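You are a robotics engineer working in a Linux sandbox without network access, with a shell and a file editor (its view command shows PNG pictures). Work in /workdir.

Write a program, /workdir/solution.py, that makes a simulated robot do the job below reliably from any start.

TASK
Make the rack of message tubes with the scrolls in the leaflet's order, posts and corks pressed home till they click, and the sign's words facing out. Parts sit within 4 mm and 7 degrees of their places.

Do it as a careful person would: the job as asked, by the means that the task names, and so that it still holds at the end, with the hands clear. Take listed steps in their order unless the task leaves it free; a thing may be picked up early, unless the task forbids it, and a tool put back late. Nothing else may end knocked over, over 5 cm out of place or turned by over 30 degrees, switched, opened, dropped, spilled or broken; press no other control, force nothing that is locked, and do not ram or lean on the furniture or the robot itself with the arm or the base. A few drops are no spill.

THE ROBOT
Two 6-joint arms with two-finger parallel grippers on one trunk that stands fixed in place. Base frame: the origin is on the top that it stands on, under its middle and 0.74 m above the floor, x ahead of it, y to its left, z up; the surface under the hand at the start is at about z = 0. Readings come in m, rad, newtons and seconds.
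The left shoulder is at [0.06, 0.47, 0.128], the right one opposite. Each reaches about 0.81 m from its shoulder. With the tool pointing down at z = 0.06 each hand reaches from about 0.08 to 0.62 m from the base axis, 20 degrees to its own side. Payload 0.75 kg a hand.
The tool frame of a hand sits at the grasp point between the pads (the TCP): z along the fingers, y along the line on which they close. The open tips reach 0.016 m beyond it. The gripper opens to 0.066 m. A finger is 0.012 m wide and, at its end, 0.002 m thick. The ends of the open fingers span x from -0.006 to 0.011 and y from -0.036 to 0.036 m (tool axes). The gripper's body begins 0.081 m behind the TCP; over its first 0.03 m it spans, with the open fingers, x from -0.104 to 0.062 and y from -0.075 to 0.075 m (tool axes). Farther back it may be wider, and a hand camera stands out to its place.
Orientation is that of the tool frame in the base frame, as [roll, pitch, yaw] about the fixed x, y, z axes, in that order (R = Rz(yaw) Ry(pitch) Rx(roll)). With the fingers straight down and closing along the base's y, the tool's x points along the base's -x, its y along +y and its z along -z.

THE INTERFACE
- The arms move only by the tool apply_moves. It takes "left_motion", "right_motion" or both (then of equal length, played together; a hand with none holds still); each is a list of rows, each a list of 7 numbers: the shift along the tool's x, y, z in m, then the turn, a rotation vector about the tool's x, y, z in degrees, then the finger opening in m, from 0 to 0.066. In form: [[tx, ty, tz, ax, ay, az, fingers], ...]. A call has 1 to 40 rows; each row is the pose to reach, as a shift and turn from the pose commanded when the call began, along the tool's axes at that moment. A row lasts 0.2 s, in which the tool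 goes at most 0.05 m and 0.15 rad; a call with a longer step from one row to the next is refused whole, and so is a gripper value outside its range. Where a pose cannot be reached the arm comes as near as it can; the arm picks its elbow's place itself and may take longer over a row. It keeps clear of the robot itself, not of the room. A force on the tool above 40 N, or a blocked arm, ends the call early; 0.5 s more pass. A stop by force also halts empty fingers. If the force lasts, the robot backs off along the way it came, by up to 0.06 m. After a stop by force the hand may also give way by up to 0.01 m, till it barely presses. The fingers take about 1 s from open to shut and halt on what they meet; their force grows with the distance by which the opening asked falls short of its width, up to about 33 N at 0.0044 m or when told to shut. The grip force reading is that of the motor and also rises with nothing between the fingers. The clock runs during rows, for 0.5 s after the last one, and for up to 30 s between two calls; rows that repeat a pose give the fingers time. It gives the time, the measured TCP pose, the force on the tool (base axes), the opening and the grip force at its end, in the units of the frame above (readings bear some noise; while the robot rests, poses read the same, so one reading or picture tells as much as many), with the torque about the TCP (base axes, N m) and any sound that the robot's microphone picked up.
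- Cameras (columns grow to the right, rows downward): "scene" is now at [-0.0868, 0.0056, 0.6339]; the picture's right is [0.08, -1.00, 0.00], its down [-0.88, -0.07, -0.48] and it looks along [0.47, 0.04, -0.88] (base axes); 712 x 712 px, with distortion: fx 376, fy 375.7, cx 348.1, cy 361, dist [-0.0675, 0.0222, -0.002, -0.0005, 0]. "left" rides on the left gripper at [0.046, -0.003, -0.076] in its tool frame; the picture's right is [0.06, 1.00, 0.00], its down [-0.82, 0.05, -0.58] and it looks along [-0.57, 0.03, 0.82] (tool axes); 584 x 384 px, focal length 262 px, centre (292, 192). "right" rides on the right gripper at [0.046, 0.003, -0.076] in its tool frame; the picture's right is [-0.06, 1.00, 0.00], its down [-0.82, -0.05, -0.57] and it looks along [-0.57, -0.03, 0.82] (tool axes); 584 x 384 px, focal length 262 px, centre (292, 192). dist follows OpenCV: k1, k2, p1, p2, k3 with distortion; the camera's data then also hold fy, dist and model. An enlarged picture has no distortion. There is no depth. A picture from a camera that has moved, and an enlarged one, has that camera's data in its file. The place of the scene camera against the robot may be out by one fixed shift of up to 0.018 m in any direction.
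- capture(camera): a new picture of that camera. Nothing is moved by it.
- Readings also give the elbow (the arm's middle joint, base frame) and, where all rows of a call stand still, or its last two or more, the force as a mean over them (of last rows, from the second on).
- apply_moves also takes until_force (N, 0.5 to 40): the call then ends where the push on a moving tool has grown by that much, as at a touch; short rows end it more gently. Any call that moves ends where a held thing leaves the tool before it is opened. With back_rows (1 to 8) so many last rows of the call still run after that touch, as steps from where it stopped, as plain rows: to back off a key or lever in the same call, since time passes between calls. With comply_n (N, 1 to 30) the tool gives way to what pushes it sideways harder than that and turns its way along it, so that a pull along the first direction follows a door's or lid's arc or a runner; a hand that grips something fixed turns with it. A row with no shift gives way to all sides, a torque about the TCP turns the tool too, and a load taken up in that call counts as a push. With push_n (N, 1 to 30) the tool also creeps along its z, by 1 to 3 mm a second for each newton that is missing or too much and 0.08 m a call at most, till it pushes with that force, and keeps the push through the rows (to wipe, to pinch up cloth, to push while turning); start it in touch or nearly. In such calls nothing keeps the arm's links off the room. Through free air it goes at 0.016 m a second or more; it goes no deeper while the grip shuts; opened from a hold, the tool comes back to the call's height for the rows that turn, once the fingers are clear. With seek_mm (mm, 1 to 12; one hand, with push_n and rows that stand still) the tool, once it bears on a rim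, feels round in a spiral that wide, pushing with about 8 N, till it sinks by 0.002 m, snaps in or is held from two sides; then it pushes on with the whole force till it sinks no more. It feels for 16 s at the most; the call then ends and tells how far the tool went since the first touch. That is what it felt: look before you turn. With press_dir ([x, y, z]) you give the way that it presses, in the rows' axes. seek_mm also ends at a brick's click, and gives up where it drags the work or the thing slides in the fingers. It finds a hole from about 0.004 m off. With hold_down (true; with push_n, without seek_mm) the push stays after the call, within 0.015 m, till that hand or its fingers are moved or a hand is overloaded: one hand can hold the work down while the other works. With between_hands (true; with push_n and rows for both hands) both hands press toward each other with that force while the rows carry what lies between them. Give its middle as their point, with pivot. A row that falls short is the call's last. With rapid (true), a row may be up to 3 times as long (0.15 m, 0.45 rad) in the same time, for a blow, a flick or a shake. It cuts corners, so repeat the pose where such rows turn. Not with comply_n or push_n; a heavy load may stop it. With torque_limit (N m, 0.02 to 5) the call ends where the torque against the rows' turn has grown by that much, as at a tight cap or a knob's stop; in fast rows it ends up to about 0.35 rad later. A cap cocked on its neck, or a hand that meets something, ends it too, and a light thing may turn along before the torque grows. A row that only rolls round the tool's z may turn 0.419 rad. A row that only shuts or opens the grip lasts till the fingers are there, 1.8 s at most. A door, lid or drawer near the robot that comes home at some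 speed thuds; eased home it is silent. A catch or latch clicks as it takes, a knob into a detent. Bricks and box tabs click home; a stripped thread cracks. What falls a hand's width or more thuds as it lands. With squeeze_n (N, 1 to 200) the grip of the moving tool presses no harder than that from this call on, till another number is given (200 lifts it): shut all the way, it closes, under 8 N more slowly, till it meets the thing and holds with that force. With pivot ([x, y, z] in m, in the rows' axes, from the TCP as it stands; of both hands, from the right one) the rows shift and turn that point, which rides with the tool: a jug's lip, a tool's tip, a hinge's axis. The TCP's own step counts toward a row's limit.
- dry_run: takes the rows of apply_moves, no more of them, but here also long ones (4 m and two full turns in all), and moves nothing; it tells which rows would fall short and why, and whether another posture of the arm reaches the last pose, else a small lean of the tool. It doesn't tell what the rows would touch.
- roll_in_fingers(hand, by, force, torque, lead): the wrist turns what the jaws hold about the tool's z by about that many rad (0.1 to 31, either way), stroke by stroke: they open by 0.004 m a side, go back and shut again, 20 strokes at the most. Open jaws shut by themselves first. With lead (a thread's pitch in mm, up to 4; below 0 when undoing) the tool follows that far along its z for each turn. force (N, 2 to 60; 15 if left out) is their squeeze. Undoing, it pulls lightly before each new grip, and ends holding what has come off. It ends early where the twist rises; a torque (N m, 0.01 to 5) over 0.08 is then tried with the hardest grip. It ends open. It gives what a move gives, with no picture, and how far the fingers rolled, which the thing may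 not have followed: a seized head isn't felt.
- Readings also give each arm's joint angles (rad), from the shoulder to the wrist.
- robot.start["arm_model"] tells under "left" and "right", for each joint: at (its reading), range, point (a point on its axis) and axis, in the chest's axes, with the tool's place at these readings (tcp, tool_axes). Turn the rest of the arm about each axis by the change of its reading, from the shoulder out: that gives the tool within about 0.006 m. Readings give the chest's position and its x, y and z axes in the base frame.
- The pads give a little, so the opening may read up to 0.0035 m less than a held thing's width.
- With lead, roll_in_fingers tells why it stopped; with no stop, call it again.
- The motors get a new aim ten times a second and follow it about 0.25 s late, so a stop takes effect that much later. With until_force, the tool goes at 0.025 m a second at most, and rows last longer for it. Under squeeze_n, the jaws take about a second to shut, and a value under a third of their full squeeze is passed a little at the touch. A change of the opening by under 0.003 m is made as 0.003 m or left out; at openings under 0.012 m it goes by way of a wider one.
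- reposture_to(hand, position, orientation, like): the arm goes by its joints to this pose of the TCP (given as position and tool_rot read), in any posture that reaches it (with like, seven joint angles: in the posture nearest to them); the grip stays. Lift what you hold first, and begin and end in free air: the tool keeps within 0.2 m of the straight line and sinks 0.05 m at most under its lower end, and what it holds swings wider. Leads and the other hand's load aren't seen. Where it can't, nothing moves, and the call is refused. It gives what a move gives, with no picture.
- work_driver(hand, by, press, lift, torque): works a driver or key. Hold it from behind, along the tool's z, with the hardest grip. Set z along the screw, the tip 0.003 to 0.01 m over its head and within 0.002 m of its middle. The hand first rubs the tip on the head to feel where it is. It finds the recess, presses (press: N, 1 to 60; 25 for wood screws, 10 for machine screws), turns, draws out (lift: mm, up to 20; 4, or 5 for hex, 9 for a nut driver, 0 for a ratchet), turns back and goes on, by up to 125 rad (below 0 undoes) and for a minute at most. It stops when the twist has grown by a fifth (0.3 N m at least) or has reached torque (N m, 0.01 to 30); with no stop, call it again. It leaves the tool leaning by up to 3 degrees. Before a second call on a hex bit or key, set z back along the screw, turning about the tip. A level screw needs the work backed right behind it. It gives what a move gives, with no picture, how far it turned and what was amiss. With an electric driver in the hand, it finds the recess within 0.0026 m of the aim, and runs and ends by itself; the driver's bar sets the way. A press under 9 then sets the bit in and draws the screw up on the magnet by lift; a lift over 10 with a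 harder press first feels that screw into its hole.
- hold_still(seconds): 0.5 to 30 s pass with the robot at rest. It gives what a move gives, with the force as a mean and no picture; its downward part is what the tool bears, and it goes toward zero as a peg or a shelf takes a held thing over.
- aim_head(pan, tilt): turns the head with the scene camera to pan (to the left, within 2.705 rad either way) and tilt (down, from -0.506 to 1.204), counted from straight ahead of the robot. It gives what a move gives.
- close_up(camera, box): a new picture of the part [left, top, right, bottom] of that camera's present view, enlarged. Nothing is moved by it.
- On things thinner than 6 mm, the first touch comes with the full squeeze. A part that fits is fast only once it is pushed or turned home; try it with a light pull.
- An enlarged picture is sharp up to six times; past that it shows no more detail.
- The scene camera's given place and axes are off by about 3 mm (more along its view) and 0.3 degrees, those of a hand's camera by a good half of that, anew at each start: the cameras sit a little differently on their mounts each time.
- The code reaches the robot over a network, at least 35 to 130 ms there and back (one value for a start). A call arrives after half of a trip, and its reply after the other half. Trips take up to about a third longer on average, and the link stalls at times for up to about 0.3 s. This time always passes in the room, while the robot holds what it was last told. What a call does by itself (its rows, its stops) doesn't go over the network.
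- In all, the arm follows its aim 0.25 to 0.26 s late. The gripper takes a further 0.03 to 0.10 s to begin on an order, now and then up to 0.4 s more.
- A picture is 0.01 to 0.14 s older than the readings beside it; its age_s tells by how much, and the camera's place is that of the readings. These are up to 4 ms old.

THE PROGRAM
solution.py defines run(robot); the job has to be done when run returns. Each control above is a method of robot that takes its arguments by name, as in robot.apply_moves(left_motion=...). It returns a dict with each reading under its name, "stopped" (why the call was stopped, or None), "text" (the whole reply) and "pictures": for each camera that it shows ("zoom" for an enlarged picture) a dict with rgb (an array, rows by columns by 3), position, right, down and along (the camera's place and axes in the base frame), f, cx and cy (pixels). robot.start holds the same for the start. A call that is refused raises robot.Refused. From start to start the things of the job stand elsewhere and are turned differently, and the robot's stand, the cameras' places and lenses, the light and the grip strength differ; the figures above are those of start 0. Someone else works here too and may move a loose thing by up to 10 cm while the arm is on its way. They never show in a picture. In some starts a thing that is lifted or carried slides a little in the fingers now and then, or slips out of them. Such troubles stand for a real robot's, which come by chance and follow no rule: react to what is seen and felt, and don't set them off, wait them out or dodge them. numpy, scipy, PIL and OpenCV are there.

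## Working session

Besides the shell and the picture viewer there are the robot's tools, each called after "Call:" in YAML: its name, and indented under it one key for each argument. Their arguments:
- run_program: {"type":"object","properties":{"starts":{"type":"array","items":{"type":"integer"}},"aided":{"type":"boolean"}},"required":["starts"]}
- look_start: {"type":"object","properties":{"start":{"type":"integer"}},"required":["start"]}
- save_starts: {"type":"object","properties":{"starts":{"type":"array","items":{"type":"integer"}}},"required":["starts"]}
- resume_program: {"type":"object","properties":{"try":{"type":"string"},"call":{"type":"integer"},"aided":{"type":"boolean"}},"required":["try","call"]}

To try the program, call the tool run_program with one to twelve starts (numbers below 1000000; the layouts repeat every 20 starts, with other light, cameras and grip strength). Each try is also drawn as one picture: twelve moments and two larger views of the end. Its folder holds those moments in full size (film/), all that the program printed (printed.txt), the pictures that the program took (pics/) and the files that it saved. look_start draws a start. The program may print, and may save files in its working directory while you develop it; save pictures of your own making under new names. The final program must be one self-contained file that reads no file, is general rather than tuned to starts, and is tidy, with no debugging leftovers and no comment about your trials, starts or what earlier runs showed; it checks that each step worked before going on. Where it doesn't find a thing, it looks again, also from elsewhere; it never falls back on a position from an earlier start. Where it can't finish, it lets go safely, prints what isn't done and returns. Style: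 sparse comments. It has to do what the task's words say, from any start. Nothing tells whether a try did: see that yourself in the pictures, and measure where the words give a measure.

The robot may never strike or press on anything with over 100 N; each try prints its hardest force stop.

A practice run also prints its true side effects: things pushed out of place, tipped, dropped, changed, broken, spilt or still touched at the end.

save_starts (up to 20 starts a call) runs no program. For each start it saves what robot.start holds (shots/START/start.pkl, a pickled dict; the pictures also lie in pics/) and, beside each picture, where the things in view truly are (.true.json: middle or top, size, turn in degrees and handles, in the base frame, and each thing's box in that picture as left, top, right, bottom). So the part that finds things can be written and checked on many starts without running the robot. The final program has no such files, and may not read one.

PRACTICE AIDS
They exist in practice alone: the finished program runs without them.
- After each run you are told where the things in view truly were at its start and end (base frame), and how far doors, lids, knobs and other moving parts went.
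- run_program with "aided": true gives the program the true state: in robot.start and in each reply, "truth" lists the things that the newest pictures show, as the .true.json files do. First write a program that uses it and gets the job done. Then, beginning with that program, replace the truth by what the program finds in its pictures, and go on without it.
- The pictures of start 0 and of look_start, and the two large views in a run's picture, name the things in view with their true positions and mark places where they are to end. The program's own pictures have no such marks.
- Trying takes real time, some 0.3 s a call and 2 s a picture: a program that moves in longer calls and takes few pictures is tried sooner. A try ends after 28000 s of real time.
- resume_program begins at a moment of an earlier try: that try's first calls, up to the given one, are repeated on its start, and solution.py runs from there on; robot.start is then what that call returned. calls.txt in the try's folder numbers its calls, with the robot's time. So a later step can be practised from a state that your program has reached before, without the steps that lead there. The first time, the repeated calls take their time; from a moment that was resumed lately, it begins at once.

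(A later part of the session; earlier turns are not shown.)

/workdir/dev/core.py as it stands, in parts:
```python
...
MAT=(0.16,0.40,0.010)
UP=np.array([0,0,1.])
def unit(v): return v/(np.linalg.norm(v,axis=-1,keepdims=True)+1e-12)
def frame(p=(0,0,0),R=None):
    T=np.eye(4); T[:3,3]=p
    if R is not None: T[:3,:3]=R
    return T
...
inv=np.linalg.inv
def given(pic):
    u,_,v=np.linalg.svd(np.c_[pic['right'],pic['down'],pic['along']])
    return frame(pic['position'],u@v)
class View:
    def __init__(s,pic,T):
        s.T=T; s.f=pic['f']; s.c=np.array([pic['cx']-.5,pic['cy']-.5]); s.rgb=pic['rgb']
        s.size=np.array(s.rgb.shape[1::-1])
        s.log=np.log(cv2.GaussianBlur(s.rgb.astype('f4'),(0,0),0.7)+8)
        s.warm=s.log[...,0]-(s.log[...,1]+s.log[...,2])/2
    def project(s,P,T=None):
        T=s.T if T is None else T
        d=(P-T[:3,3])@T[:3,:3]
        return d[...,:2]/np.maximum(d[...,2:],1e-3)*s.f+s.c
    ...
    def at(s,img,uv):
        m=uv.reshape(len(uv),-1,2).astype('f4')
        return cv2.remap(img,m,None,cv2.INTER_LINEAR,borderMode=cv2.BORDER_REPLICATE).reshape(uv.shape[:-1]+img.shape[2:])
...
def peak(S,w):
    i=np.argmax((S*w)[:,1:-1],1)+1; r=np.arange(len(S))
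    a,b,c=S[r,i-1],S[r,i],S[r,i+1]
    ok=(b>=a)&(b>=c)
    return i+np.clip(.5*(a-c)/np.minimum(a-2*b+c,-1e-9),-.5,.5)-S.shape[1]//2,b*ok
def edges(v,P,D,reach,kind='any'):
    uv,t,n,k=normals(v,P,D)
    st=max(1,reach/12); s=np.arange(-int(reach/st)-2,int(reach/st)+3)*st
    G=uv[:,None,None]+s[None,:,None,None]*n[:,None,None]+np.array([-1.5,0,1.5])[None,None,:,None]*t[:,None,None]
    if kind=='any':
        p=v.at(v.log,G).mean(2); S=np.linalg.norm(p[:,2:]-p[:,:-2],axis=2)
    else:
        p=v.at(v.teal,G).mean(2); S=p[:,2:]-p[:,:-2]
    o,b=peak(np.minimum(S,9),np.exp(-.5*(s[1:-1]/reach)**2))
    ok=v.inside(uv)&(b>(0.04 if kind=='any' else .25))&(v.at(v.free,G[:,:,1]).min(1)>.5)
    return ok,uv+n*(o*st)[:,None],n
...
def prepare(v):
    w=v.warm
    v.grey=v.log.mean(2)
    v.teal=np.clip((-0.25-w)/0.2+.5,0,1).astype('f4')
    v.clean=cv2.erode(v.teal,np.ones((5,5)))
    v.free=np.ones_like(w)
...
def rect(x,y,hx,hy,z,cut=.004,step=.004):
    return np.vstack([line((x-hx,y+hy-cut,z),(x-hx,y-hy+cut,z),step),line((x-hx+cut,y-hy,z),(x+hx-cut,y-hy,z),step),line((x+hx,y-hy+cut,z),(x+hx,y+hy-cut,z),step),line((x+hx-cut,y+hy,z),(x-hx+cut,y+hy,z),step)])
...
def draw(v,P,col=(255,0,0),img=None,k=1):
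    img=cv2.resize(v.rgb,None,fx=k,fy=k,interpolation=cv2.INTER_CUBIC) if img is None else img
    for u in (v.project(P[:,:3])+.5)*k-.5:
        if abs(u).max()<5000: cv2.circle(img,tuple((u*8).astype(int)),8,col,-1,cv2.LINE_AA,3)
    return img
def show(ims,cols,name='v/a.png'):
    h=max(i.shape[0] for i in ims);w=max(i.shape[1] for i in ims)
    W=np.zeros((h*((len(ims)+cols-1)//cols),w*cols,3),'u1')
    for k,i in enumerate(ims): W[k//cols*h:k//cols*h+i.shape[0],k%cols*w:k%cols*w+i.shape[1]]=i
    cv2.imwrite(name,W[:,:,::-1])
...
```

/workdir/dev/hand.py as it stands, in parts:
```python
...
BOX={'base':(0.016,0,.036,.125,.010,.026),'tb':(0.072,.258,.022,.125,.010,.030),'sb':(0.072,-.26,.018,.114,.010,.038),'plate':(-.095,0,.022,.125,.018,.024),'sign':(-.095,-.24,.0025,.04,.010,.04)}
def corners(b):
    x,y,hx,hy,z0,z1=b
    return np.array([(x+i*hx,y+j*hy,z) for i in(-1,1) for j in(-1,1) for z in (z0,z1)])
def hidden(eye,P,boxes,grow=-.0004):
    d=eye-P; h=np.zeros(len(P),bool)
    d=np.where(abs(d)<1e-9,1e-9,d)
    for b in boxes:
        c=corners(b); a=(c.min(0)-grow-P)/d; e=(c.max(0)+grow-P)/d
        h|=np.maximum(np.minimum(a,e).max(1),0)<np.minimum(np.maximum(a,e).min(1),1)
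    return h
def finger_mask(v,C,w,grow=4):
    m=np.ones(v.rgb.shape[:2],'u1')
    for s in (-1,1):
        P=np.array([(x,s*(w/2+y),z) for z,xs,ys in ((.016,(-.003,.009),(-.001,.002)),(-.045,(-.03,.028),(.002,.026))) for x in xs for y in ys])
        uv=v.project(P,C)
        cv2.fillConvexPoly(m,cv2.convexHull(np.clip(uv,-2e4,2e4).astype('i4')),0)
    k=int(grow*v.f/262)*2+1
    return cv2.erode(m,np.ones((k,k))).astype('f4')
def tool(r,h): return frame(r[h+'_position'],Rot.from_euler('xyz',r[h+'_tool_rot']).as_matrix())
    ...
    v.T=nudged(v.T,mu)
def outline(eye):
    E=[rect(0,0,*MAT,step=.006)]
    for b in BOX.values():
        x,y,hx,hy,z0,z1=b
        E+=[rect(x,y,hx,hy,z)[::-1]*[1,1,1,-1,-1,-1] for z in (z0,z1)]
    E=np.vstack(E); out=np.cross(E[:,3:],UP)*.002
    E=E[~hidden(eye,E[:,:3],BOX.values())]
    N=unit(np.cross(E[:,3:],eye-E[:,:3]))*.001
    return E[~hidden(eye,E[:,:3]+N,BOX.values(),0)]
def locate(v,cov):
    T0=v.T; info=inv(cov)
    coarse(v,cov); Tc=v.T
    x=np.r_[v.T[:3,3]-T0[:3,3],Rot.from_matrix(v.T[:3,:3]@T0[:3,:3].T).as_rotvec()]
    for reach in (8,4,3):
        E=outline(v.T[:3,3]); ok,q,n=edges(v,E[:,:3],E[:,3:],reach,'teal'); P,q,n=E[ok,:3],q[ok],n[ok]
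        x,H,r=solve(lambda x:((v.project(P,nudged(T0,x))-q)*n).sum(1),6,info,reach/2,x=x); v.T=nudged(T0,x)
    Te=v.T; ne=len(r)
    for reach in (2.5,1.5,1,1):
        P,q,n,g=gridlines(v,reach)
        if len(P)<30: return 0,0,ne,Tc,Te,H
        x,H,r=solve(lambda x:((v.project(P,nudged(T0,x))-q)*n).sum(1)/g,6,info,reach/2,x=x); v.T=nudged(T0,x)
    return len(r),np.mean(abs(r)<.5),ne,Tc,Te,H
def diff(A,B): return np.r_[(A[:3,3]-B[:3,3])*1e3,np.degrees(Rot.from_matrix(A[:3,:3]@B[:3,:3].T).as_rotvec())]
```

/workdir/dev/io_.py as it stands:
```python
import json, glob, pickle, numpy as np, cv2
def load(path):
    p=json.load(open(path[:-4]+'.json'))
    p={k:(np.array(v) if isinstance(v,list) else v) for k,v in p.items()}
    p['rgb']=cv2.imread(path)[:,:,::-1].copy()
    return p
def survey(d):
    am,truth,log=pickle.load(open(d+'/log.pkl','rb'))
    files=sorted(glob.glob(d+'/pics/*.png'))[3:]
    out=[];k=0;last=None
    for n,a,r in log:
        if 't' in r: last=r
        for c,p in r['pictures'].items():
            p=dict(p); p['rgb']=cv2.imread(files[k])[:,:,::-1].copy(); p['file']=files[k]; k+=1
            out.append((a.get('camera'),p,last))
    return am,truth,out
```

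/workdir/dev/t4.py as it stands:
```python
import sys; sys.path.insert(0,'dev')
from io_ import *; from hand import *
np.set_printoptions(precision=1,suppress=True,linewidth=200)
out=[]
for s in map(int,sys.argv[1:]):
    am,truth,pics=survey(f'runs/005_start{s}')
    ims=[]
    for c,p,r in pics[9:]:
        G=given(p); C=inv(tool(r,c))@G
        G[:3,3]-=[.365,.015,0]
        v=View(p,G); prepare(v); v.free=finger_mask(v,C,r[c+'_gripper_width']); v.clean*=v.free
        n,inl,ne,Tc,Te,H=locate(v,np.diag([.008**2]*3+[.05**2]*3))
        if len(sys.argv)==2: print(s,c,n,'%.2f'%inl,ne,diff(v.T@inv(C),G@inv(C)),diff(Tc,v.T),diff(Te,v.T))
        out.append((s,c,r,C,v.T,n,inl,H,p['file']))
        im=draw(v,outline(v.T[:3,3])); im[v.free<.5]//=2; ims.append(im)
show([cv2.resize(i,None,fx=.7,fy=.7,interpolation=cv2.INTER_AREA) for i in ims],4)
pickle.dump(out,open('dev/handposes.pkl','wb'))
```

```bash
cd /workdir; python3 - <<'E'
s=open('dev/hand.py').read()
a=s.index("BOX=");b=s.index("def corners")
s=s[:a]+"BOX={'base':(0.015,0,.036,.125,.010,.026),'tb':(0.072,.26,.022,.125,.010,.026),'sb':(0.072,-.26,.018,.115,.010,.032),'plate':(-.095,0,.022,.125,.018,.024),'sign':(-.095,-.24,.0025,.04,.010,.04)}\n"+s[b:]
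a=s.index("def outline");b=s.index("def locate")
s=s[:a]+'''def sees_mat(eye,P):
    Q=eye+(P-eye)*((MAT[2]-eye[2])/(P[:,2:]-eye[2]))
    return (abs(Q[:,:2])<MAT[:2]).all(1)&~hidden(eye,Q,BOX.values(),0)
def outline(eye):
    E=[rect(0,0,*MAT,step=.006)]
    for b in BOX.values():
        x,y,hx,hy,z0,z1=b
        E+=[rect(x,y,hx,hy,z) for z in (z0,z1)]
    E=np.vstack(E)
    N=unit(np.cross(E[:,3:],eye-E[:,:3]))*.0005
    a,b=sees_mat(eye,E[:,:3]+N),sees_mat(eye,E[:,:3]-N)
    E[a,3:]*=-1
    return E[a!=b]
'''+s[b:]
open('dev/hand.py','w').write(s)
E
python3 dev/t4.py 0 | cut -c1-150; python3 dev/t4.py 0 1 2 3 4 5 6 7 8 9; python3 -c "
import pickle,numpy as np
hp=pickle.load(open('dev/handposes.pkl','rb'))
print([(h[0],h[1][0],h[5],round(float(h[6]),2)) for h in hp if h[6]<.92])"
```

```text
0 left 707 0.94 509 [ 1.6 -4.  -1.3  1.3 -1.7  0.2] [ 0.3  0.4  5.6  0.3  0.1 -0.2] [ 6.2 -0.5  2.5 -0.   1.1 -0. ]
0 left 634 0.96 225 [ 4.2 -1.  -0.   1.5 -1.5  0.1] [-2.9  2.3  2.3 -0.3 -0.7 -0. ] [ 2.3 11.4  5.7 -2.   0.8 -0.3]
0 left 524 0.96 200 [ 3.4 -2.  -0.8  1.6 -1.6  0.2] [-3.5  6.   0.3 -1.3 -1.  -0.2] [ 8.4  4.5  5.4 -0.8  2.   0.4]
0 left 693 0.93 335 [ 1.  -4.7 -1.6  0.9 -1.8  0.2] [ 0.9  7.   4.4 -0.2  0.3 -0.1] [-4.7  5.4 -1.4 -0.6 -0.7 -0. ]
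0 left 532 0.93 287 [-0.2 -5.3 -0.9  0.8 -1.5 -0.1] [-1.9  3.6  2.6 -0.2 -0.1  0. ] [-4.4  4.5 -1.3 -0.5 -0.6  0.2]
0 left 416 1.00 68 [ 0.7  0.3  0.5  1.6 -1.3 -0. ] [ 2.7  4.1  0.5  0.   1.2 -0.1] [ 4.8  4.7  2.6 -1.1  1.1  0.5]
0 left 603 0.96 207 [-0.6 -2.8 -1.6  1.1 -1.8  0.3] [ 8.6  2.9  5.8 -0.   2.   0.6] [ 2.8  0.4 -3.8 -0.3  1.1  0. ]
0 left 495 0.97 287 [-1.1 -3.7 -1.7  0.9 -1.6  0.1] [ 5.7  5.9 -0.8 -1.1  1.7  0.1] [11.6  1.6 -3.  -0.7  2.8  0.2]
0 left 539 0.98 177 [ 1.4  0.8 -0.8  1.8 -1.4  0.2] [-1.7  1.1  3.3  1.1 -0.7  0.4] [ 3.7  0.9  0.5  0.1  0.7 -0.3]
0 left 437 0.99 92 [ 2.3  2.3 -0.2  1.7 -1.   0. ] [-1.7  0.1  5.5  0.6 -0.7  0. ] [ 3.3  7.1  0.2 -0.9  0.5  1. ]
0 right 663 0.97 171 [ 1.8 -4.1 -0.1 -2.9  0.3  0.3] [-1.6  0.5  0.1 -0.4 -0.5  0.4] [-1.5 -1.8  1.7  0.3 -0.2  0.3]
0 right 430 0.73 277 [ 0.6 -0.8 -8.9 -3.6 -2.7 -0.4] [ 4.4 -5.6 11.7  1.   1.8  0.5] [-1.8 -5.4 -3.3  0.8 -0.5  0.5]
0 right 665 0.93 388 [ 3.3 -5.3 -0.8 -2.8 -0.7 -0.1] [-2.8 -4.3  1.4  0.9 -0.4  0.5] [ -7.3  -1.  -10.    0.3  -2.1   0.4]
0 right 766 0.98 167 [ 2.3 -3.  -1.4 -2.9 -0.1  0.1] [-4.1 -3.1  4.   0.5 -0.6  0.7] [-3.7  1.8  0.7 -0.3 -0.6  0.1]
0 right 863 0.95 245 [ 3.  -4.1 -0.4 -2.9 -0.4 -0.1] [-0.5  2.6  1.3 -0.4 -0.1 -0.4] [ 2.8 -2.6  9.6  1.1  1.  -0. ]
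0 right 820 0.96 305 [ 4.8 -3.6 -2.5 -3.1 -0.7 -0. ] [ 0.1  0.7  4.2  0.   0.2 -0. ] [-4.7  2.7  0.1 -0.3 -0.7  0.2]
0 right 601 0.98 139 [ 3.5 -3.2 -0.3 -3.2  0.2  0.3] [-2.6 -3.5  4.9  0.1 -0.3  0.3] [ 3.5  3.   0.9 -0.5  0.6 -0.2]
0 right 829 0.96 229 [ 2.8 -2.3 -3.5 -3.  -0.   0.3] [ 5.9  5.6  6.7 -0.4  1.1 -0.8] [-6.7 -2.   1.3  0.4 -1.4  0.3]
0 right 769 0.99 153 [ 5.1 -5.8 -0.  -3.4 -0.   0.2] [-2.6 -2.8  2.6  0.2 -0.2 -0.6] [ 2.9  7.  -0.1 -1.1  0.7  0.7]
0 right 233 0.70 149 [ 13.6 -10.2 -12.1  -1.3   3.2  -0.1] [-13.6   2.1  19.9  -0.6  -4.1   0.1] [ 3.4  6.2 -1.1 -1.3  1.1  0.3]
[(0, 'r', 430, 0.73), (0, 'r', 233, 0.7), (1, 'l', 361, 0.72), (3, 'l', 487, 0.91), (3, 'l', 545, 0.91), (5, 'l', 516, 0.64), (5, 'r', 627, 0.74), (6, 'l', 484, 0.92), (6, 'l', 217, 0.73), (6, 'r', 266, 0.82), (6, 'r', 244, 0.73), (7, 'l', 172, 0.74), (7, 'r', 245, 0.87), (8, 'r', 208, 0.67)]
```

```bash
cd /workdir; cat > dev/t6.py <<'E'
import sys; sys.path.insert(0,'dev')
from io_ import *; from hand import *
np.set_printoptions(precision=2,suppress=True,linewidth=200)
hp=pickle.load(open('dev/handposes.pkl','rb'))
ims=[]
for k in (2,7):
    s,c,r,C,T,n,inl,H,f=hp[k]
    v=View(load(f),T); prepare(v); v.free=finger_mask(v,C,.066)
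    E=outline(T[:3,3]); ok,q,n=edges(v,E[:,:3],E[:,3:],4,'teal')
    r=((v.project(E[ok,:3])-q[ok])*n[ok]).sum(1); print(ok.sum(),np.percentile(r,[5,25,50,75,95]))
    im=draw(v,E[ok],k=1.5)
    for u in q[ok]*1.5: cv2.circle(im,tuple(u.astype(int)),1,(255,255,0),-1)
    ims.append(im)
show(ims,2)
E
python3 dev/t6.py
```

```text
215 [-2.15 -1.99 -1.83 -1.29 -0.97]
224 [-2.02 -1.66 -1.45 -1.24 -0.85]
```

View /workdir/v/a.png

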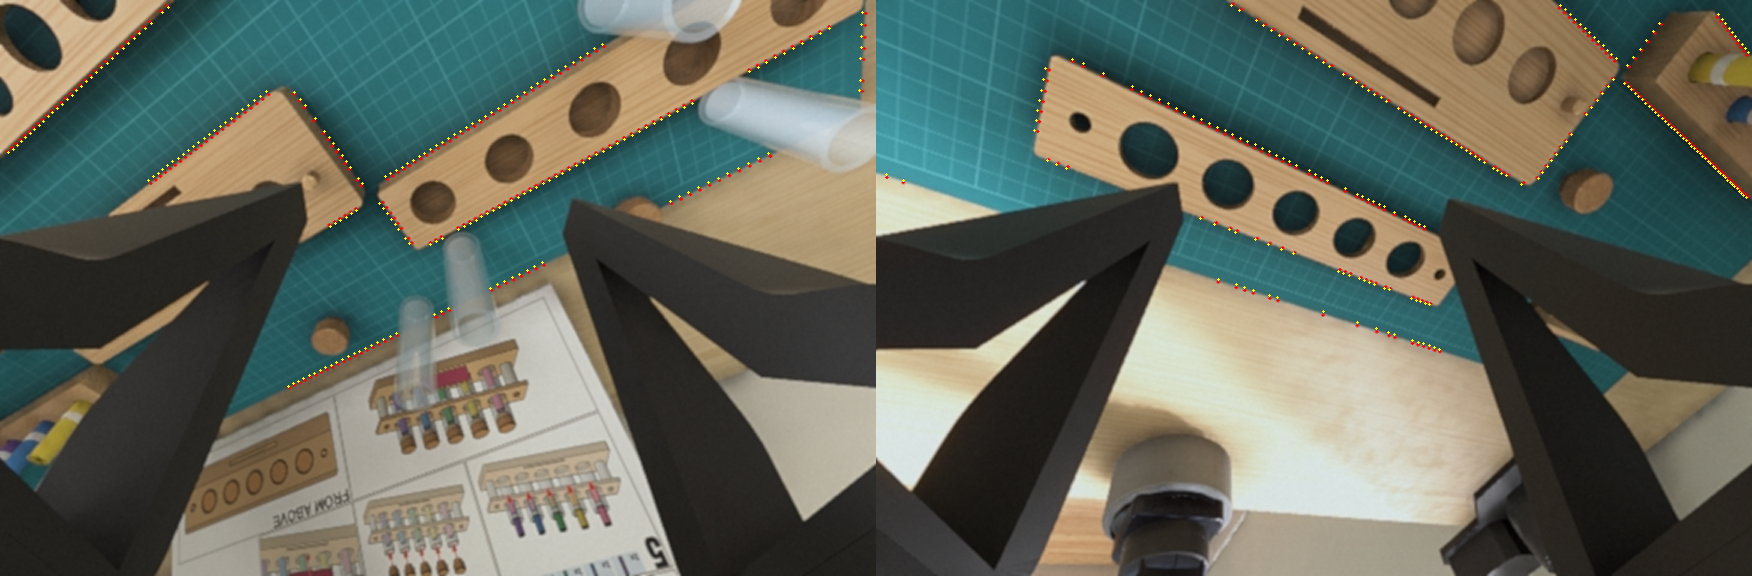

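```bash
cd /workdir; python3 - <<'E'
s=open('dev/core.py').read()
s=s.replace("s.log=np.log(cv2.GaussianBlur(s.rgb.astype('f4'),(0,0),0.7)+8)","s.img=cv2.GaussianBlur(s.rgb.astype('f4'),(0,0),0.7); s.log=np.log(s.img+8)")
a=s.index("    if kind=='any':");b=s.index("    o,b=peak(np.minimum")
s=s[:a]+'''    p=v.at(v.img,G).mean(2); d=(p[:,2:]-p[:,:-2])/(p.mean((1,2))[:,None,None]+10)
    S=np.linalg.norm(d,axis=2) if kind=='any' else d@[-1,.5,.5]
'''+s[b:]
s=s.replace("else .25))","else .06))")
open('dev/core.py','w').write(s)
E
python3 dev/t6.py; python3 dev/t4.py 0 | cut -c1-150|head -5; python3 dev/t4.py 0 1 2 3 4 5 6 7 8 9; python3 -c "
import pickle,numpy as np
hp=pickle.load(open('dev/handposes.pkl','rb'))
print([(h[0],h[1][0],h[5],round(float(h[6]),2)) for h in hp if h[6]<.92])"
cat > dev/kin.py <<'E'
from core import *
L1,L2,L3,OFF=0.30594,0.300,0.1998,0.19740
def rx(a): c,s=np.cos(a),np.sin(a); return np.array([[1,0,0],[0,c,-s],[0,s,c]])
def ry(a): c,s=np.cos(a),np.sin(a); return np.array([[c,0,s],[0,1,0],[-s,0,c]])
def rz(a): c,s=np.cos(a),np.sin(a); return np.array([[c,-s,0],[s,c,0],[0,0,1]])
SIGN={'left':np.array([-1,1,1,-1,1,-1]),'right':np.ones(6)}
SH={'left':np.array([.06,.47,.128]),'right':np.array([.06,-.47,.128])}
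def joints(r,h): return np.array(r[h+'_joint angles'])[[0,1,3,4,5,6]]*SIGN[h]
def fk(q,h):
    R0=rz(q[0]); e=SH[h]+R0@ry(q[1]+OFF)[:,2]*L1
    R2=R0@ry(q[1]+q[2]); w=e+R2[:,2]*L2
    R3=R2@rz(q[3]); R4=R3@ry(q[4]); R=R4@rz(q[5])
    p=w+R[:,2]*L3
    A=np.array([UP,R0[:,1],R0[:,1],R2[:,2],R3[:,1],R[:,2]]); O=np.array([SH[h],SH[h],e,w,w,w])
    return frame(p,R),A,O
def jac(q,h):
    T,A,O=fk(q,h); return np.c_[np.cross(A,T[:3,3]-O),A].T
def ik(T,h,like):
    q=like.copy()
    for _ in range(10):
        F=fk(q,h)[0]; e=np.r_[T[:3,3]-F[:3,3],Rot.from_matrix(T[:3,:3]@F[:3,:3].T).as_rotvec()]
        q=q+np.linalg.lstsq(jac(q,h),e,rcond=1e-3)[0]
    return q
E
cat > dev/t7.py <<'E'
import sys; sys.path.insert(0,'dev')
from io_ import *; from hand import *; from kin import *
np.set_printoptions(precision=2,suppress=True,linewidth=200)
hp=pickle.load(open('dev/handposes.pkl','rb'))
D=np.array([diff(tool(r,c),fk(joints(r,c),c)[0]) for s,c,r,*_ in hp]); print('fk',D.mean(0),D.std(0))
print('C',np.std([diff(h[3],hp[0][3]) for h in hp if h[1]=='left'],0),hp[0][3].round(4).tolist(),hp[10][3].round(4).tolist())
for s0 in (0,1,2):
  for s,c,r,C,T,n,inl,H,f in hp:
    if s==s0 and inl>.88 and (c=='left' or s==0):
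        W=T@inv(C); W[:3,3]+=[.365,.015,0]; q=ik(tool(r,c),c,joints(r,c)); qt=ik(W,c,q)
        d=diff(W,tool(r,c)); Rt=W[:3,:3]
        print(s,c[0],q,'dq',np.degrees(qt-q),'d',d,'dtool',Rt.T@d[3:])
E
python3 dev/t7.py
```

```text
218 [-0.99 -0.86 -0.75 -0.41 -0.23]
271 [-1.05 -0.77 -0.27 -0.12  0.01]
0 left 710 0.94 410 [ 1.6 -4.1 -1.3  1.3 -1.7  0.2] [ 0.3  0.4  5.5  0.3  0.1 -0.2] [-0.3  0.9 -0.3 -0.2 -0.   0.1]
0 left 642 0.96 231 [ 4.3 -1.  -0.1  1.5 -1.5  0.1] [-3.1  2.4  2.3 -0.3 -0.7 -0. ] [ 0.9  3.9  2.4 -0.7  0.4 -0.1]
0 left 518 0.96 192 [ 3.5 -2.  -0.8  1.6 -1.5  0.2] [-3.6  6.   0.2 -1.3 -1.1 -0.2] [-2.1  0.8 -0.2 -0.1 -0.4  0. ]
0 left 696 0.94 309 [ 1.  -4.6 -1.6  0.9 -1.8  0.2] [ 1.   6.9  4.5 -0.2  0.3 -0.1] [ 0.   3.4 -0.1 -0.3 -0.  -0. ]
0 left 528 0.93 287 [-0.1 -5.3 -0.9  0.8 -1.5 -0.1] [-1.9  3.6  2.6 -0.2 -0.1  0. ] [-0.9  2.7 -0.6 -0.3 -0.2 -0.1]
[(3, 'l', 483, 0.91), (3, 'l', 539, 0.91), (6, 'l', 489, 0.92)]
fk [-0.29 -0.    0.14 -0.01  0.01 -0.  ] [0.28 0.44 0.31 0.07 0.06 0.08]
C [0.41 0.4  0.19 0.06 0.06 0.07] [[0.0596, -0.8162, -0.5747, 0.0461], [0.9982, 0.0486, 0.0345, -0.0033], [-0.0003, -0.5758, 0.8176, -0.0761], [0.0, 0.0, 0.0, 1.0]] [[-0.0613, -0.8165, -0.5741, 0.0452], [0.9981, -0.0493, -0.0365, 0.0025], [0.0015, -0.5753, 0.8179, -0.0769], [0.0, 0.0, 0.0, 1.0]]
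0 l [-0.9   0.29  1.38 -0.    1.49  0.8 ] dq [-1.13  0.84 -0.97  2.14  0.12 -1.55] d [ 1.57 -4.06 -1.27  1.29 -1.73  0.21] dtool [-1.55  1.49 -0.25]
0 l [-0.71 -0.02  1.76 -0.    1.32 -0.54] dq [-0.86  0.65 -0.72  2.24 -0.03 -1.34] d [ 4.29 -1.02 -0.07  1.5  -1.47  0.11] dtool [-1.73 -1.19  0.07]
0 l [-0.68  0.25  1.42  0.    1.48 -0.09] dq [-0.91  0.7  -0.84  2.19  0.   -1.37] d [ 3.52 -1.99 -0.76  1.58 -1.53  0.22] dtool [-2.16 -0.38 -0.25]
0 l [-1.06  0.3   1.38 -0.    1.35  0.74] dq [-1.09  0.9  -1.    2.21  0.05 -1.54] d [ 0.95 -4.63 -1.63  0.89 -1.81  0.22] dtool [-1.57  1.29  0.02]
0 l [-1.06  0.26  1.5  -0.    0.9   0.31] dq [-1.05  0.88 -1.06  2.53  0.14 -1.63] d [-0.15 -5.31 -0.93  0.77 -1.55 -0.07] dtool [-1.45  0.37  0.86]
0 l [-0.68 -0.38  2.19  0.    1.27  2.86] dq [-1.52  0.14 -0.18  2.18  0.17 -2.  ] d [ 0.8   0.27  0.44  1.61 -1.21 -0.04] dtool [1.95 0.49 0.15]
0 l [-1.09  0.24  1.4   0.    1.52  2.15] dq [-1.21  0.55 -0.47  2.07  0.07 -1.63] d [-0.63 -2.75 -1.58  1.06 -1.79  0.29] dtool [ 1.23  1.68 -0.31]
0 l [-1.05  0.3   1.43 -0.    1.21  1.66] dq [-1.19  0.59 -0.53  2.23 -0.03 -1.68] d [-1.07 -3.69 -1.68  0.92 -1.62  0.11] dtool [0.15 1.84 0.27]
0 l [-0.65  0.37  1.3   0.    1.48 -1.92] dq [-0.8   0.13 -0.02  2.28 -0.11 -1.26] d [ 1.37  0.82 -0.78  1.79 -1.41  0.22] dtool [ 0.82 -2.13 -0.25]
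0 l [-0.48  0.11  1.66  0.    1.34 -1.78] dq [-0.58  0.17 -0.14  2.06 -0.06 -1.04] d [ 2.32  2.22 -0.26  1.73 -0.98  0.04] dtool [ 0.48 -1.93  0.01]
0 r [ 0.73 -0.1   1.87 -0.    1.37  0.66] dq [ 0.47  1.11 -1.17 -2.    2.17  0.49] d [ 1.82 -4.07 -0.11 -2.88  0.25  0.34] dtool [ 2.85  0.45 -0.34]
0 r [ 1.1   0.33  1.27 -0.    1.47  1.05] dq [ 0.2   1.12 -1.47 -2.01  2.45  0.19] d [ 3.84 -4.32 -1.51 -2.78 -0.83  0.02] dtool [ 2.82 -0.68 -0.17]
0 r [1.08 0.38 1.16 0.   1.61 0.31] dq [ 0.15  1.04 -1.41 -1.91  2.58  0.2 ] d [ 3.28 -5.3  -0.76 -2.84 -0.66 -0.14] dtool [2.49 1.51 0.17]
0 r [ 0.81  0.27  1.37 -0.    1.45  1.18] dq [ 0.45  1.33 -1.72 -2.1   2.44  0.45] d [ 2.29 -3.07 -1.36 -2.91 -0.12  0.1 ] dtool [ 2.68 -1.15 -0.21]
0 r [0.93 0.32 1.27 0.   1.57 0.96] dq [ 0.28  1.28 -1.79 -2.01  2.64  0.32] d [ 3.01 -4.06 -0.41 -2.91 -0.35 -0.06] dtool [ 2.9  -0.44  0.09]
0 r [ 1.    0.32  1.29 -0.    1.32  2.28] dq [ 0.2   1.53 -2.1  -2.25  2.79  0.26] d [ 4.77 -3.55 -2.51 -3.05 -0.67 -0.02] dtool [ 0.26 -3.08 -0.45]
0 r [0.68 0.08 1.63 0.   1.45 2.25] dq [ 0.54  1.55 -1.85 -2.38  2.46  0.57] d [ 3.53 -3.22 -0.31 -3.21  0.15  0.26] dtool [ 0.17 -3.22 -0.2 ]
0 r [ 0.82  0.35  1.4  -0.    0.94  2.47] dq [ 0.31  1.4  -2.07 -2.24  2.81  0.41] d [ 2.82 -2.32 -3.48 -2.96 -0.05  0.26] dtool [-0.03 -2.75 -1.12]
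0 r [ 0.79  0.09  1.61  0.    1.47 -2.69] dq [ 0.09  1.49 -1.82 -2.39  2.74  0.13] d [ 5.12 -5.79 -0.02 -3.38 -0.01  0.21] dtool [-3.2  -1.11 -0.14]
0 r [ 1.06  0.01  1.8  -0.    1.13 -2.48] dq [-0.28  1.14 -1.21 -2.13  2.52 -0.23] d [ 6.46 -6.39 -2.36 -3.19 -0.64  0.4 ] dtool [-3.09 -0.71 -0.82]
1 l [-0.96  0.2   1.53  0.01  0.87  0.17] dq [-0.39 -0.55  0.86  1.3  -0.22  2.08] d [-1.89  2.64 -0.58  1.44 -1.84 -2.4 ] dtool [-0.77  0.24  3.26]
1 l [-0.42 -0.07  1.89  0.    1.27 -1.07] dq [-0.81 -0.71  0.39  1.16  0.2   1.69] d [-3.06  0.34  2.13  1.08 -0.6  -2.77] dtool [-0.42 -0.98  2.84]
1 l [-0.45 -0.18  1.9   0.    1.44 -0.19] dq [-0.48 -0.63  0.22  1.07  0.3   2.07] d [-1.84  2.3   2.17  0.87 -0.52 -2.71] dtool [-1.04 -0.29  2.68]
1 l [-1.03  0.13  1.59 -0.    1.27 -0.75] dq [-0.73 -0.39  0.45  1.36  0.13  1.78] d [-2.11  1.83  0.3   0.99 -1.28 -2.69] dtool [-1.01 -0.66  2.9 ]
1 l [-1.    0.05  1.66 -0.    1.45 -0.43] dq [-0.71 -0.34  0.23  1.29  0.26  1.81] d [-1.23  1.83  1.08  0.81 -0.94 -2.7 ] dtool [-1.25 -0.39  2.67]
1 l [-0.72  0.09  1.62  0.    1.37  2.85] dq [-0.7   0.41 -0.93  1.19  0.6   1.84] d [ 1.15 -2.05  2.08  1.01 -0.78 -2.69] dtool [1.1  0.24 2.76]
1 l [-0.97  0.21  1.41 -0.    1.53  1.95] dq [-0.45  0.57 -0.98  1.23  0.59  2.14] d [ 2.12 -1.31  1.02  0.83 -0.88 -2.64] dtool [0.64 1.07 2.62]
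1 l [-0.93 -0.26  2.01  0.    1.14  2.33] dq [-0.71  0.25 -0.6   1.42  0.42  1.76] d [ 1.2  -0.92  1.87  1.15 -1.42 -2.67] dtool [0.83 0.75 3.04]
1 l [-0.88  0.21  1.52 -0.    1.42 -2.79] dq [-0.91  0.43 -0.81  1.27  0.58  1.61] d [-0.58 -2.75  1.11  0.94 -0.81 -2.72] dtool [ 1.12 -0.63  2.7 ]
1 l [-0.56  0.07  1.74 -0.    1.22 -1.91] dq [-0.93 -0.31  0.01  1.22  0.29  1.55] d [-2.25 -1.43  2.03  1.14 -0.73 -2.76] dtool [ 0.36 -0.98  2.89]
2 l [-0.77  0.51  1.02  0.    1.62  0.45] dq [-1.51  0.19  0.39  2.9  -1.77 -0.7 ] d [ 1.45 -5.77 -3.52  1.21 -2.9  -0.78] dtool [-3.16  0.15  0.72]
2 l [-0.98  0.1   1.62 -0.    1.22 -0.46] dq [-1.62  0.45  0.1   2.99 -1.77 -0.8 ] d [ 1.27 -6.48 -2.47  0.47 -3.01 -1.36] dtool [-1.63 -2.23  1.86]
2 l [-0.98  0.36  1.39  0.    0.93  0.48] dq [-1.49  0.63 -0.24  3.27 -1.56 -0.82] d [-1.04 -8.2  -1.68  0.55 -3.02 -1.4 ] dtool [-2.25 -0.21  2.51]
2 l [-0.68 -0.19  2.03 -0.    1.11  0.65] dq [-2.04  0.3   0.11  3.16 -1.52 -1.33] d [ 2.55 -4.87 -1.01  1.38 -2.66 -1.62] dtool [-2.62  0.49  2.12]
2 l [-0.58  0.36  1.26  0.    1.53  0.34] dq [-1.44 -0.15  0.8   2.77 -1.88 -0.62] d [ 1.85 -3.59 -2.75  1.6  -2.57 -1.03] dtool [-3.03 -0.3   1.  ]
2 l [-0.72  0.46  1.06  0.    1.59  1.67] dq [-1.62  0.07  0.56  2.96 -1.78 -0.74] d [ 0.95 -5.83 -3.09  1.4  -2.82 -0.81] dtool [-0.93  2.99  0.89]
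2 l [-1.01  0.4   1.34  0.    1.03  2.69] dq [-1.72  0.59 -0.04  3.54 -1.69 -1.17] d [-1.98 -8.2  -2.77  0.56 -3.21 -1.31] dtool [1.58 2.11 2.32]
2 l [-0.59  0.11  1.69  0.    1.33  2.06] dq [-1.85  0.01  0.54  3.   -1.75 -1.09] d [ 1.72 -4.22 -2.44  1.67 -2.66 -1.5 ] dtool [0.2  3.11 1.53]
2 l [-0.64 -0.22  1.94  0.    1.44 -2.41] dq [-2.22 -0.38  0.86  2.96 -1.92 -1.43] d [ 1.71 -2.47 -2.35  1.41 -2.96 -1.29] dtool [ 3.2  -0.8   1.23]
2 l [-0.94  0.41  1.32 -0.    0.96 -2.16] dq [-1.63  0.19  0.64  3.64 -2.2  -1.1 ] d [-2.08 -7.09 -2.42  0.66 -3.32 -1.31] dtool [ 2.41 -1.02  2.52]
```

```bash
cd /workdir; cat > dev/t8.py <<'E'
import sys; sys.path.insert(0,'dev')
from io_ import *; from hand import *; from kin import *
from scipy.optimize import least_squares
np.set_printoptions(precision=2,suppress=True,linewidth=200)
hp=pickle.load(open('dev/handposes.pkl','rb'))
def meanT(Ts): return frame(np.mean([T[:3,3] for T in Ts],0),Rot.from_matrix([T[:3,:3] for T in Ts]).mean().as_matrix())
for c in ('left','right'):
    print(c); print(np.round(meanT([h[3] for h in hp if h[1]==c]),4).tolist())
    print(np.array([diff(meanT([h[3] for h in hp if h[1]==c and h[0]==s]),meanT([h[3] for h in hp if h[1]==c])) for s in range(10)]).std(0))
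allres=[]
for s0 in range(10):
  for c0 in ('left','right'):
    H=[h for h in hp if h[0]==s0 and h[1]==c0 and h[6]>.88]
    C=meanT([h[3] for h in hp if h[1]==c0])
    qs=[ik(given(load(h[8]))@inv(C),c0,joints(h[2],c0)) for h in H]
    def model(x,q):
        T=fk(q+x[:6],c0)[0]; T[:3,3]+=x[6:9]-[.365,.015,0]
        return T@frame(x[9:12])@C@frame((0,0,0),rot(x[12:15]))
    def res(x): return np.array([diff(h[4]@inv(C),model(x,q)@inv(C)) for h,q in zip(H,qs)])
    f=lambda x:np.r_[(res(x)/[.3,.3,.3,.05,.05,.05]).ravel(),x/np.array([.03]*6+[.005]*3+[.002]*3+[.004]*3)]
    x=least_squares(f,np.zeros(15),x_scale=.01).x
    r=res(x); allres.append(r)
    print(s0,c0[0],np.degrees(x[:6]),x[6:9]*1e3,x[9:12]*1e3,np.degrees(x[12:]),'res',r.std(0))
print(np.vstack(allres).std(0))
E
python3 dev/t8.py
```

```text
left
[[0.0599, -0.8168, -0.5738, 0.0464], [0.9982, 0.0491, 0.0343, -0.0028], [0.0001, -0.5749, 0.8183, -0.0761], [0.0, 0.0, 0.0, 1.0]]
[0.1  0.08 0.09 0.01 0.02 0.06]
right
[[-0.0597, -0.8167, -0.5739, 0.0464], [0.9982, -0.0489, -0.0343, 0.0029], [0.0, -0.575, 0.8182, -0.0769], [0.0, 0.0, 0.0, 1.0]]
[0.15 0.14 0.11 0.01 0.01 0.06]
0 l [-0.49  0.58 -1.04  2.16  0.45 -0.91] [-3.16 -1.83 -3.86] [-1.95  0.19 -1.44] [-0.07  0.   -0.02] res [0.16 0.17 0.38 0.06 0.04 0.02]
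0 r [ 0.59  0.12  0.19 -2.14  2.01  0.63] [ 6.27  2.66 -0.47] [ 1.34  0.85 -1.38] [-0.02  0.2   0.14] res [0.11 0.2  0.25 0.03 0.03 0.01]
1 l [-0.3   0.25 -0.03  1.21 -0.15  2.2 ] [-2.18 -0.94 -0.92] [ 2.21  1.13 -3.85] [-0.01 -0.04  0.  ] res [0.17 0.21 0.47 0.11 0.05 0.03]
1 r [ 0.05  0.15 -0.18 -0.27  0.04  3.37] [ 0.14  0.21 -0.79] [-0.5  -1.58  1.99] [-0.17  0.03  0.12] res [0.13 0.08 0.12 0.03 0.02 0.01]
2 l [-0.59  0.4  -0.49  2.88 -1.21  0.27] [-7.02 -4.44 -3.76] [-0.51  0.84 -0.74] [ 0.04 -0.09 -0.07] res [0.18 0.17 0.45 0.05 0.05 0.03]
2 r [-0.76  0.05 -0.07  2.48  2.31 -1.14] [ 7.63 -3.7  -0.49] [ 2.34 -0.07 -1.73] [-0.05  0.1   0.05] res [0.16 0.15 0.16 0.07 0.03 0.02]
3 l [ 0.28 -0.48  0.24 -1.42  0.73 -2.18] [ 4.99  2.08 -0.39] [ 1.54 -0.24 -2.99] [ 0.16 -0.02 -0.06] res [0.22 0.23 0.44 0.09 0.04 0.04]
3 r [-0.11  0.01 -0.13  0.4   0.89  4.92] [ 2.3  -1.56 -2.33] [-0.6  -1.17  1.52] [-0.02  0.02  0.13] res [0.1  0.13 0.1  0.05 0.02 0.02]
4 l [-0.97  0.18 -0.28  3.04  0.2   0.79] [-0.81 -1.67 -1.23] [ 0.43 -0.78 -0.61] [-0.18  0.09  0.09] res [0.13 0.11 0.27 0.03 0.04 0.02]
4 r [ 0.55 -0.06  0.01 -1.31  0.52  0.62] [ 2.2   0.45 -0.28] [-1.53 -0.11  4.02] [0.15 0.03 0.03] res [0.06 0.18 0.23 0.08 0.05 0.03]
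5 l [-0.15 -0.45  0.04 -0.27 -1.91 -1.57] [-5.34  1.43 -1.9 ] [ 0.44 -1.09  0.04] [-0.06 -0.13 -0.11] res [0.28 0.26 0.47 0.08 0.03 0.03]
5 r [ 0.02 -0.09  0.08  0.13  0.7  -0.73] [ 3.96 -0.28 -0.37] [ 1.33 -0.38  0.25] [-0.15 -0.1  -0.08] res [0.1  0.16 0.25 0.05 0.03 0.02]
6 l [-0.42  0.06 -0.3   1.24 -1.54  3.32] [-6.04 -0.27 -0.07] [ 3.78  0.21 -2.24] [-0.12 -0.02  0.05] res [0.13 0.06 0.2  0.02 0.03 0.01]
6 r [-0.35  0.03 -0.16  1.03 -1.08 -1.03] [-5.03 -0.93 -1.54] [-0.63  0.19  0.91] [ 0.25  0.03 -0.01] res [0.18 0.22 0.22 0.08 0.02 0.04]
7 l [ 0.44 -0.31  0.16 -1.87  0.83  1.21] [ 4.33  1.57 -0.28] [ 1.01  0.98 -1.45] [ 0.04 -0.13 -0.08] res [0.27 0.17 0.31 0.06 0.04 0.04]
7 r [-0.42 -0.33  0.07  0.97 -0.55  2.24] [-1.79  0.44 -3.91] [ 0.85 -0.58 -0.9 ] [0.15 0.09 0.12] res [0.4  0.15 0.31 0.04 0.16 0.02]
8 l [-0.89 -0.06  0.25  2.88 -2.32 -0.85] [-6.76 -2.55 -2.04] [-0.9  -0.77 -0.39] [-0.06  0.07  0.04] res [0.22 0.27 0.44 0.07 0.04 0.05]
8 r [ 0.87  0.19 -0.58 -3.12  2.51 -4.31] [ 5.71  4.12 -4.48] [-0.3   1.02  1.14] [ 0.05 -0.12 -0.19] res [0.23 0.22 0.2  0.04 0.11 0.02]
9 l [ 0.32  0.01 -0.28 -1.2   1.08  0.46] [ 2.59  0.74 -1.38] [-0.57 -1.47  1.09] [ 0.14 -0.01  0.03] res [0.11 0.12 0.14 0.03 0.02 0.01]
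9 r [-0.    0.48 -0.26 -1.13 -0.19 -1.47] [-3.26  3.08 -1.71] [ 0.61  1.61 -3.34] [0.23 0.12 0.03] res [0.29 0.25 0.42 0.06 0.05 0.02]
[0.2  0.18 0.32 0.06 0.06 0.03]
```

```bash
cd /workdir; cat > dev/t9.py <<'E'
import sys; sys.path.insert(0,'dev')
from io_ import *; from hand import *; from kin import *
np.set_printoptions(precision=2,suppress=True,linewidth=200)
rows=[]
for s in range(10):
    am,truth,log=pickle.load(open(f'runs/005_start{s}/log.pkl','rb'))
    for i,(n,a,r) in enumerate(log):
        if n=='hold_still':
            a=log[i-1][1]; h=a['hand']
            q=ik(tool(r,h),h,joints(r,h)); qc=ik(frame(a['position'],Rot.from_euler('xyz',a['orientation']).as_matrix()),h,q)
            w=np.r_[r[h+'_mean force'],r[h+'_wrist_torque']]
            rows.append((s,h,q,qc-q,jac(q,h).T@w))
def gfeat(q,h):
    T,A,O=fk(q,h); z=T[:3,2]; x=T[:3,0]
    pts=[O[2],O[3],O[3]+z,O[3]+x]
    F=np.zeros((6,4))
    F[1,0]=np.cross(A[1],O[2]-O[1])[2]
    for j in (1,2): F[j,1]=np.cross(A[j],O[3]-O[2])[2]
    for j in range(1,6): F[j,2]=np.cross(A[j],z)[2]; F[j,3]=np.cross(A[j],x)[2]
    return F
E=np.array([r[3] for r in rows]); Tq=np.array([r[4] for r in rows]); G=np.array([gfeat(r[2],r[1]) for r in rows])
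print('e mrad mean',E.mean(0)*1e3,'std',E.std(0)*1e3,'min',E.min(0)*1e3,'max',E.max(0)*1e3)
print('tau',Tq.mean(0),Tq.std(0),abs(Tq).max(0))
for j in range(6):
    X=np.c_[Tq[:,j],G[:,j]]
    c=np.linalg.lstsq(X,E[:,j],rcond=1e-6)[0]; r=E[:,j]-X@c
    print(j,'coef mrad',c*1e3,'res',r.std()*1e3)
    print('   per start', np.array([np.linalg.lstsq(np.c_[Tq[m,j],G[m,j]@c[1:]],E[m,j],rcond=1e-6)[0]*[1e3,1] for s in range(10) for m in [np.array([r[0]==s for r in rows])]]).T.round(2).tolist())
E
python3 dev/t9.py
```

```text
e mrad mean [ -0.1  -16.83  -6.56  -0.02  -0.83   0.01] std [ 2.61 14.87  7.22  1.78  4.79  4.34] min [ -5.35 -44.6  -21.17  -6.61 -13.7  -10.2 ] max [9.42 2.21 6.19 4.27 8.96 9.05]
tau [-0.    0.56  0.46  0.    0.3  -0.  ] [0.3  1.16 4.89 0.15 3.12 0.05] [0.72 3.23 6.59 0.31 4.92 0.14]
0 coef mrad [-6.89  0.    0.    0.    0.  ] res 1.5481190321802487
   per start [[-8.4, -5.8, -5.65, -6.77, -6.72, -6.84, -6.47, -7.45, -8.88, -6.78], [0.0, 0.0, 0.0, 0.0, 0.0, 0.0, 0.0, 0.0, 0.0, 0.0]]
1 coef mrad [  5.65 -34.93  80.01   1.36   1.6 ] res 12.678737353726655
   per start [[4.24, 6.57, 5.69, 2.52, 7.63, 10.06, 8.15, 11.01, 8.93, 1.29], [0.93, 0.81, 1.25, 0.74, 1.09, 1.3, 1.11, 1.16, 1.18, 0.84]]
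2 coef mrad [-1.36 -0.   19.67  0.97 -0.05] res 2.7565213783950915
   per start [[-1.61, -1.47, -1.31, -1.44, -1.36, -1.24, -1.26, -1.36, -1.33, -1.25], [1.0, 1.09, 1.16, 0.86, 1.01, 0.81, 1.11, 1.07, 0.95, 0.96]]
3 coef mrad [   -0.07     0.       0.   -1119.61     0.02] res 0.18233769909822223
   per start [[-0.23, -0.28, -0.75, -0.01, 0.4, 0.18, -0.02, -0.11, -0.15, -0.11], [0.95, 1.06, 1.02, 1.02, 0.98, 0.99, 0.98, 1.0, 1.0, 1.0]]
4 coef mrad [ 0.16 -0.    0.   12.06 -0.38] res 4.137797039630989
   per start [[0.75, 0.03, 0.18, 0.57, -0.01, 0.19, -0.03, 0.62, -0.09, -0.35], [1.41, 0.6, 0.73, 1.76, 1.17, 0.86, 1.36, 0.61, 0.68, 1.24]]
5 coef mrad [-68.71   0.     0.     0.     3.88] res 2.9726015041666556
   per start [[-77.21, -88.26, -49.34, -94.9, -55.38, -59.34, -89.32, -77.75, -41.28, -60.68], [-0.63, 2.48, 1.65, 4.03, -1.68, 1.18, 0.98, 2.24, -1.22, 0.18]]
```

```bash
cd /workdir; cat > solution.py <<'E'
import sys; sys.path.insert(0,'/workdir/dev')
import numpy as np, pickle
from kin import *
from hand import tool
def pose(az,tilt,roll): return rz(az)@ry(np.pi-tilt)@rz(roll)
def run(robot):
    log=[]; h='left'
    P=np.array([.388,.015,.15]); az=np.arctan2(P[1]-.47,P[0]-.06)
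    robot.reposture_to(hand='right',position=[0.25,-0.45,0.30],orientation=[np.pi,0,np.pi])
    T=frame(P,pose(az,.45,0.5))
    r=robot.reposture_to(hand=h,position=list(P),orientation=list(Rot.from_matrix(T[:3,:3]).as_euler('xyz')))
    q0=ik(T,h,joints(r,h)); st={'T':T}
    def play(tag,qs):
        rows=[]
        for q in qs:
            D=inv(st['T'])@fk(q,h)[0]
            rows.append([*D[:3,3],*np.degrees(Rot.from_matrix(D[:3,:3]).as_rotvec()),.066])
        r=robot.apply_moves(left_motion=rows); st['T']=fk(qs[-1],h)[0]
        log.append((tag,qs[-1]-q0,ik(tool(r,h),h,q0)-q0,r[h+'_ft_force'],r['stopped']))
    for j in range(6):
        a=.03 if j in(1,2) else .02
        for k in list(range(1,9))+list(range(7,-9,-1))+list(range(-7,1)):
            play(('ramp',j),[q0+np.eye(6)[j]*a*k/8])
    rng=np.random.default_rng(0)
    amp=np.array([.008,.025,.015,.01,.015,.015])
    for k in range(12):
        play(('away',),[q0+rng.normal(0,.015,6)]*2)
        play(('dither',),[q0+amp*(-1)**(i//2)*(1-(i//2)/8) for i in range(16)]+[q0])
    for k in range(10):
        play(('away',),[q0+rng.normal(0,.015,6)]*2)
        play(('appr',),[ik(frame(P+[0,0,z],T[:3,:3]),h,q0) for z in (.02,.02,.016,.012,.008,.005,.003,.001,0)])
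    for k in range(6): play(('rest',),[q0]*8)
    pickle.dump((q0,log),open('log.pkl','wb'))
E
cat > dev/t10.py <<'E'
import sys; sys.path.insert(0,'dev')
from io_ import *; from kin import *
np.set_printoptions(precision=1,suppress=True,linewidth=220)
for d in sys.argv[1:]:
    q0,log=pickle.load(open(d+'/log.pkl','rb')); J=jac(q0,'left')
    for j in range(6):
        L=[l for l in log if l[0]==('ramp',j)]
        if j in(0,1): print('cmd',np.array([l[1][j] for l in L])*1e3)
        print(j,np.array([l[2][j] for l in L])*1e3)
    for t in ('dither','appr','rest'):
        Q=np.array([l[2] for l in log if l[0]==(t,)]); print(t,Q.mean(0)*1e3,Q.std(0)*1e3,(Q@J[:3].T).mean(0)*1e3,(Q@J[:3].T).std(0)*1e3)
    print(Q*1e3)
E
```

```text
(no output)
```

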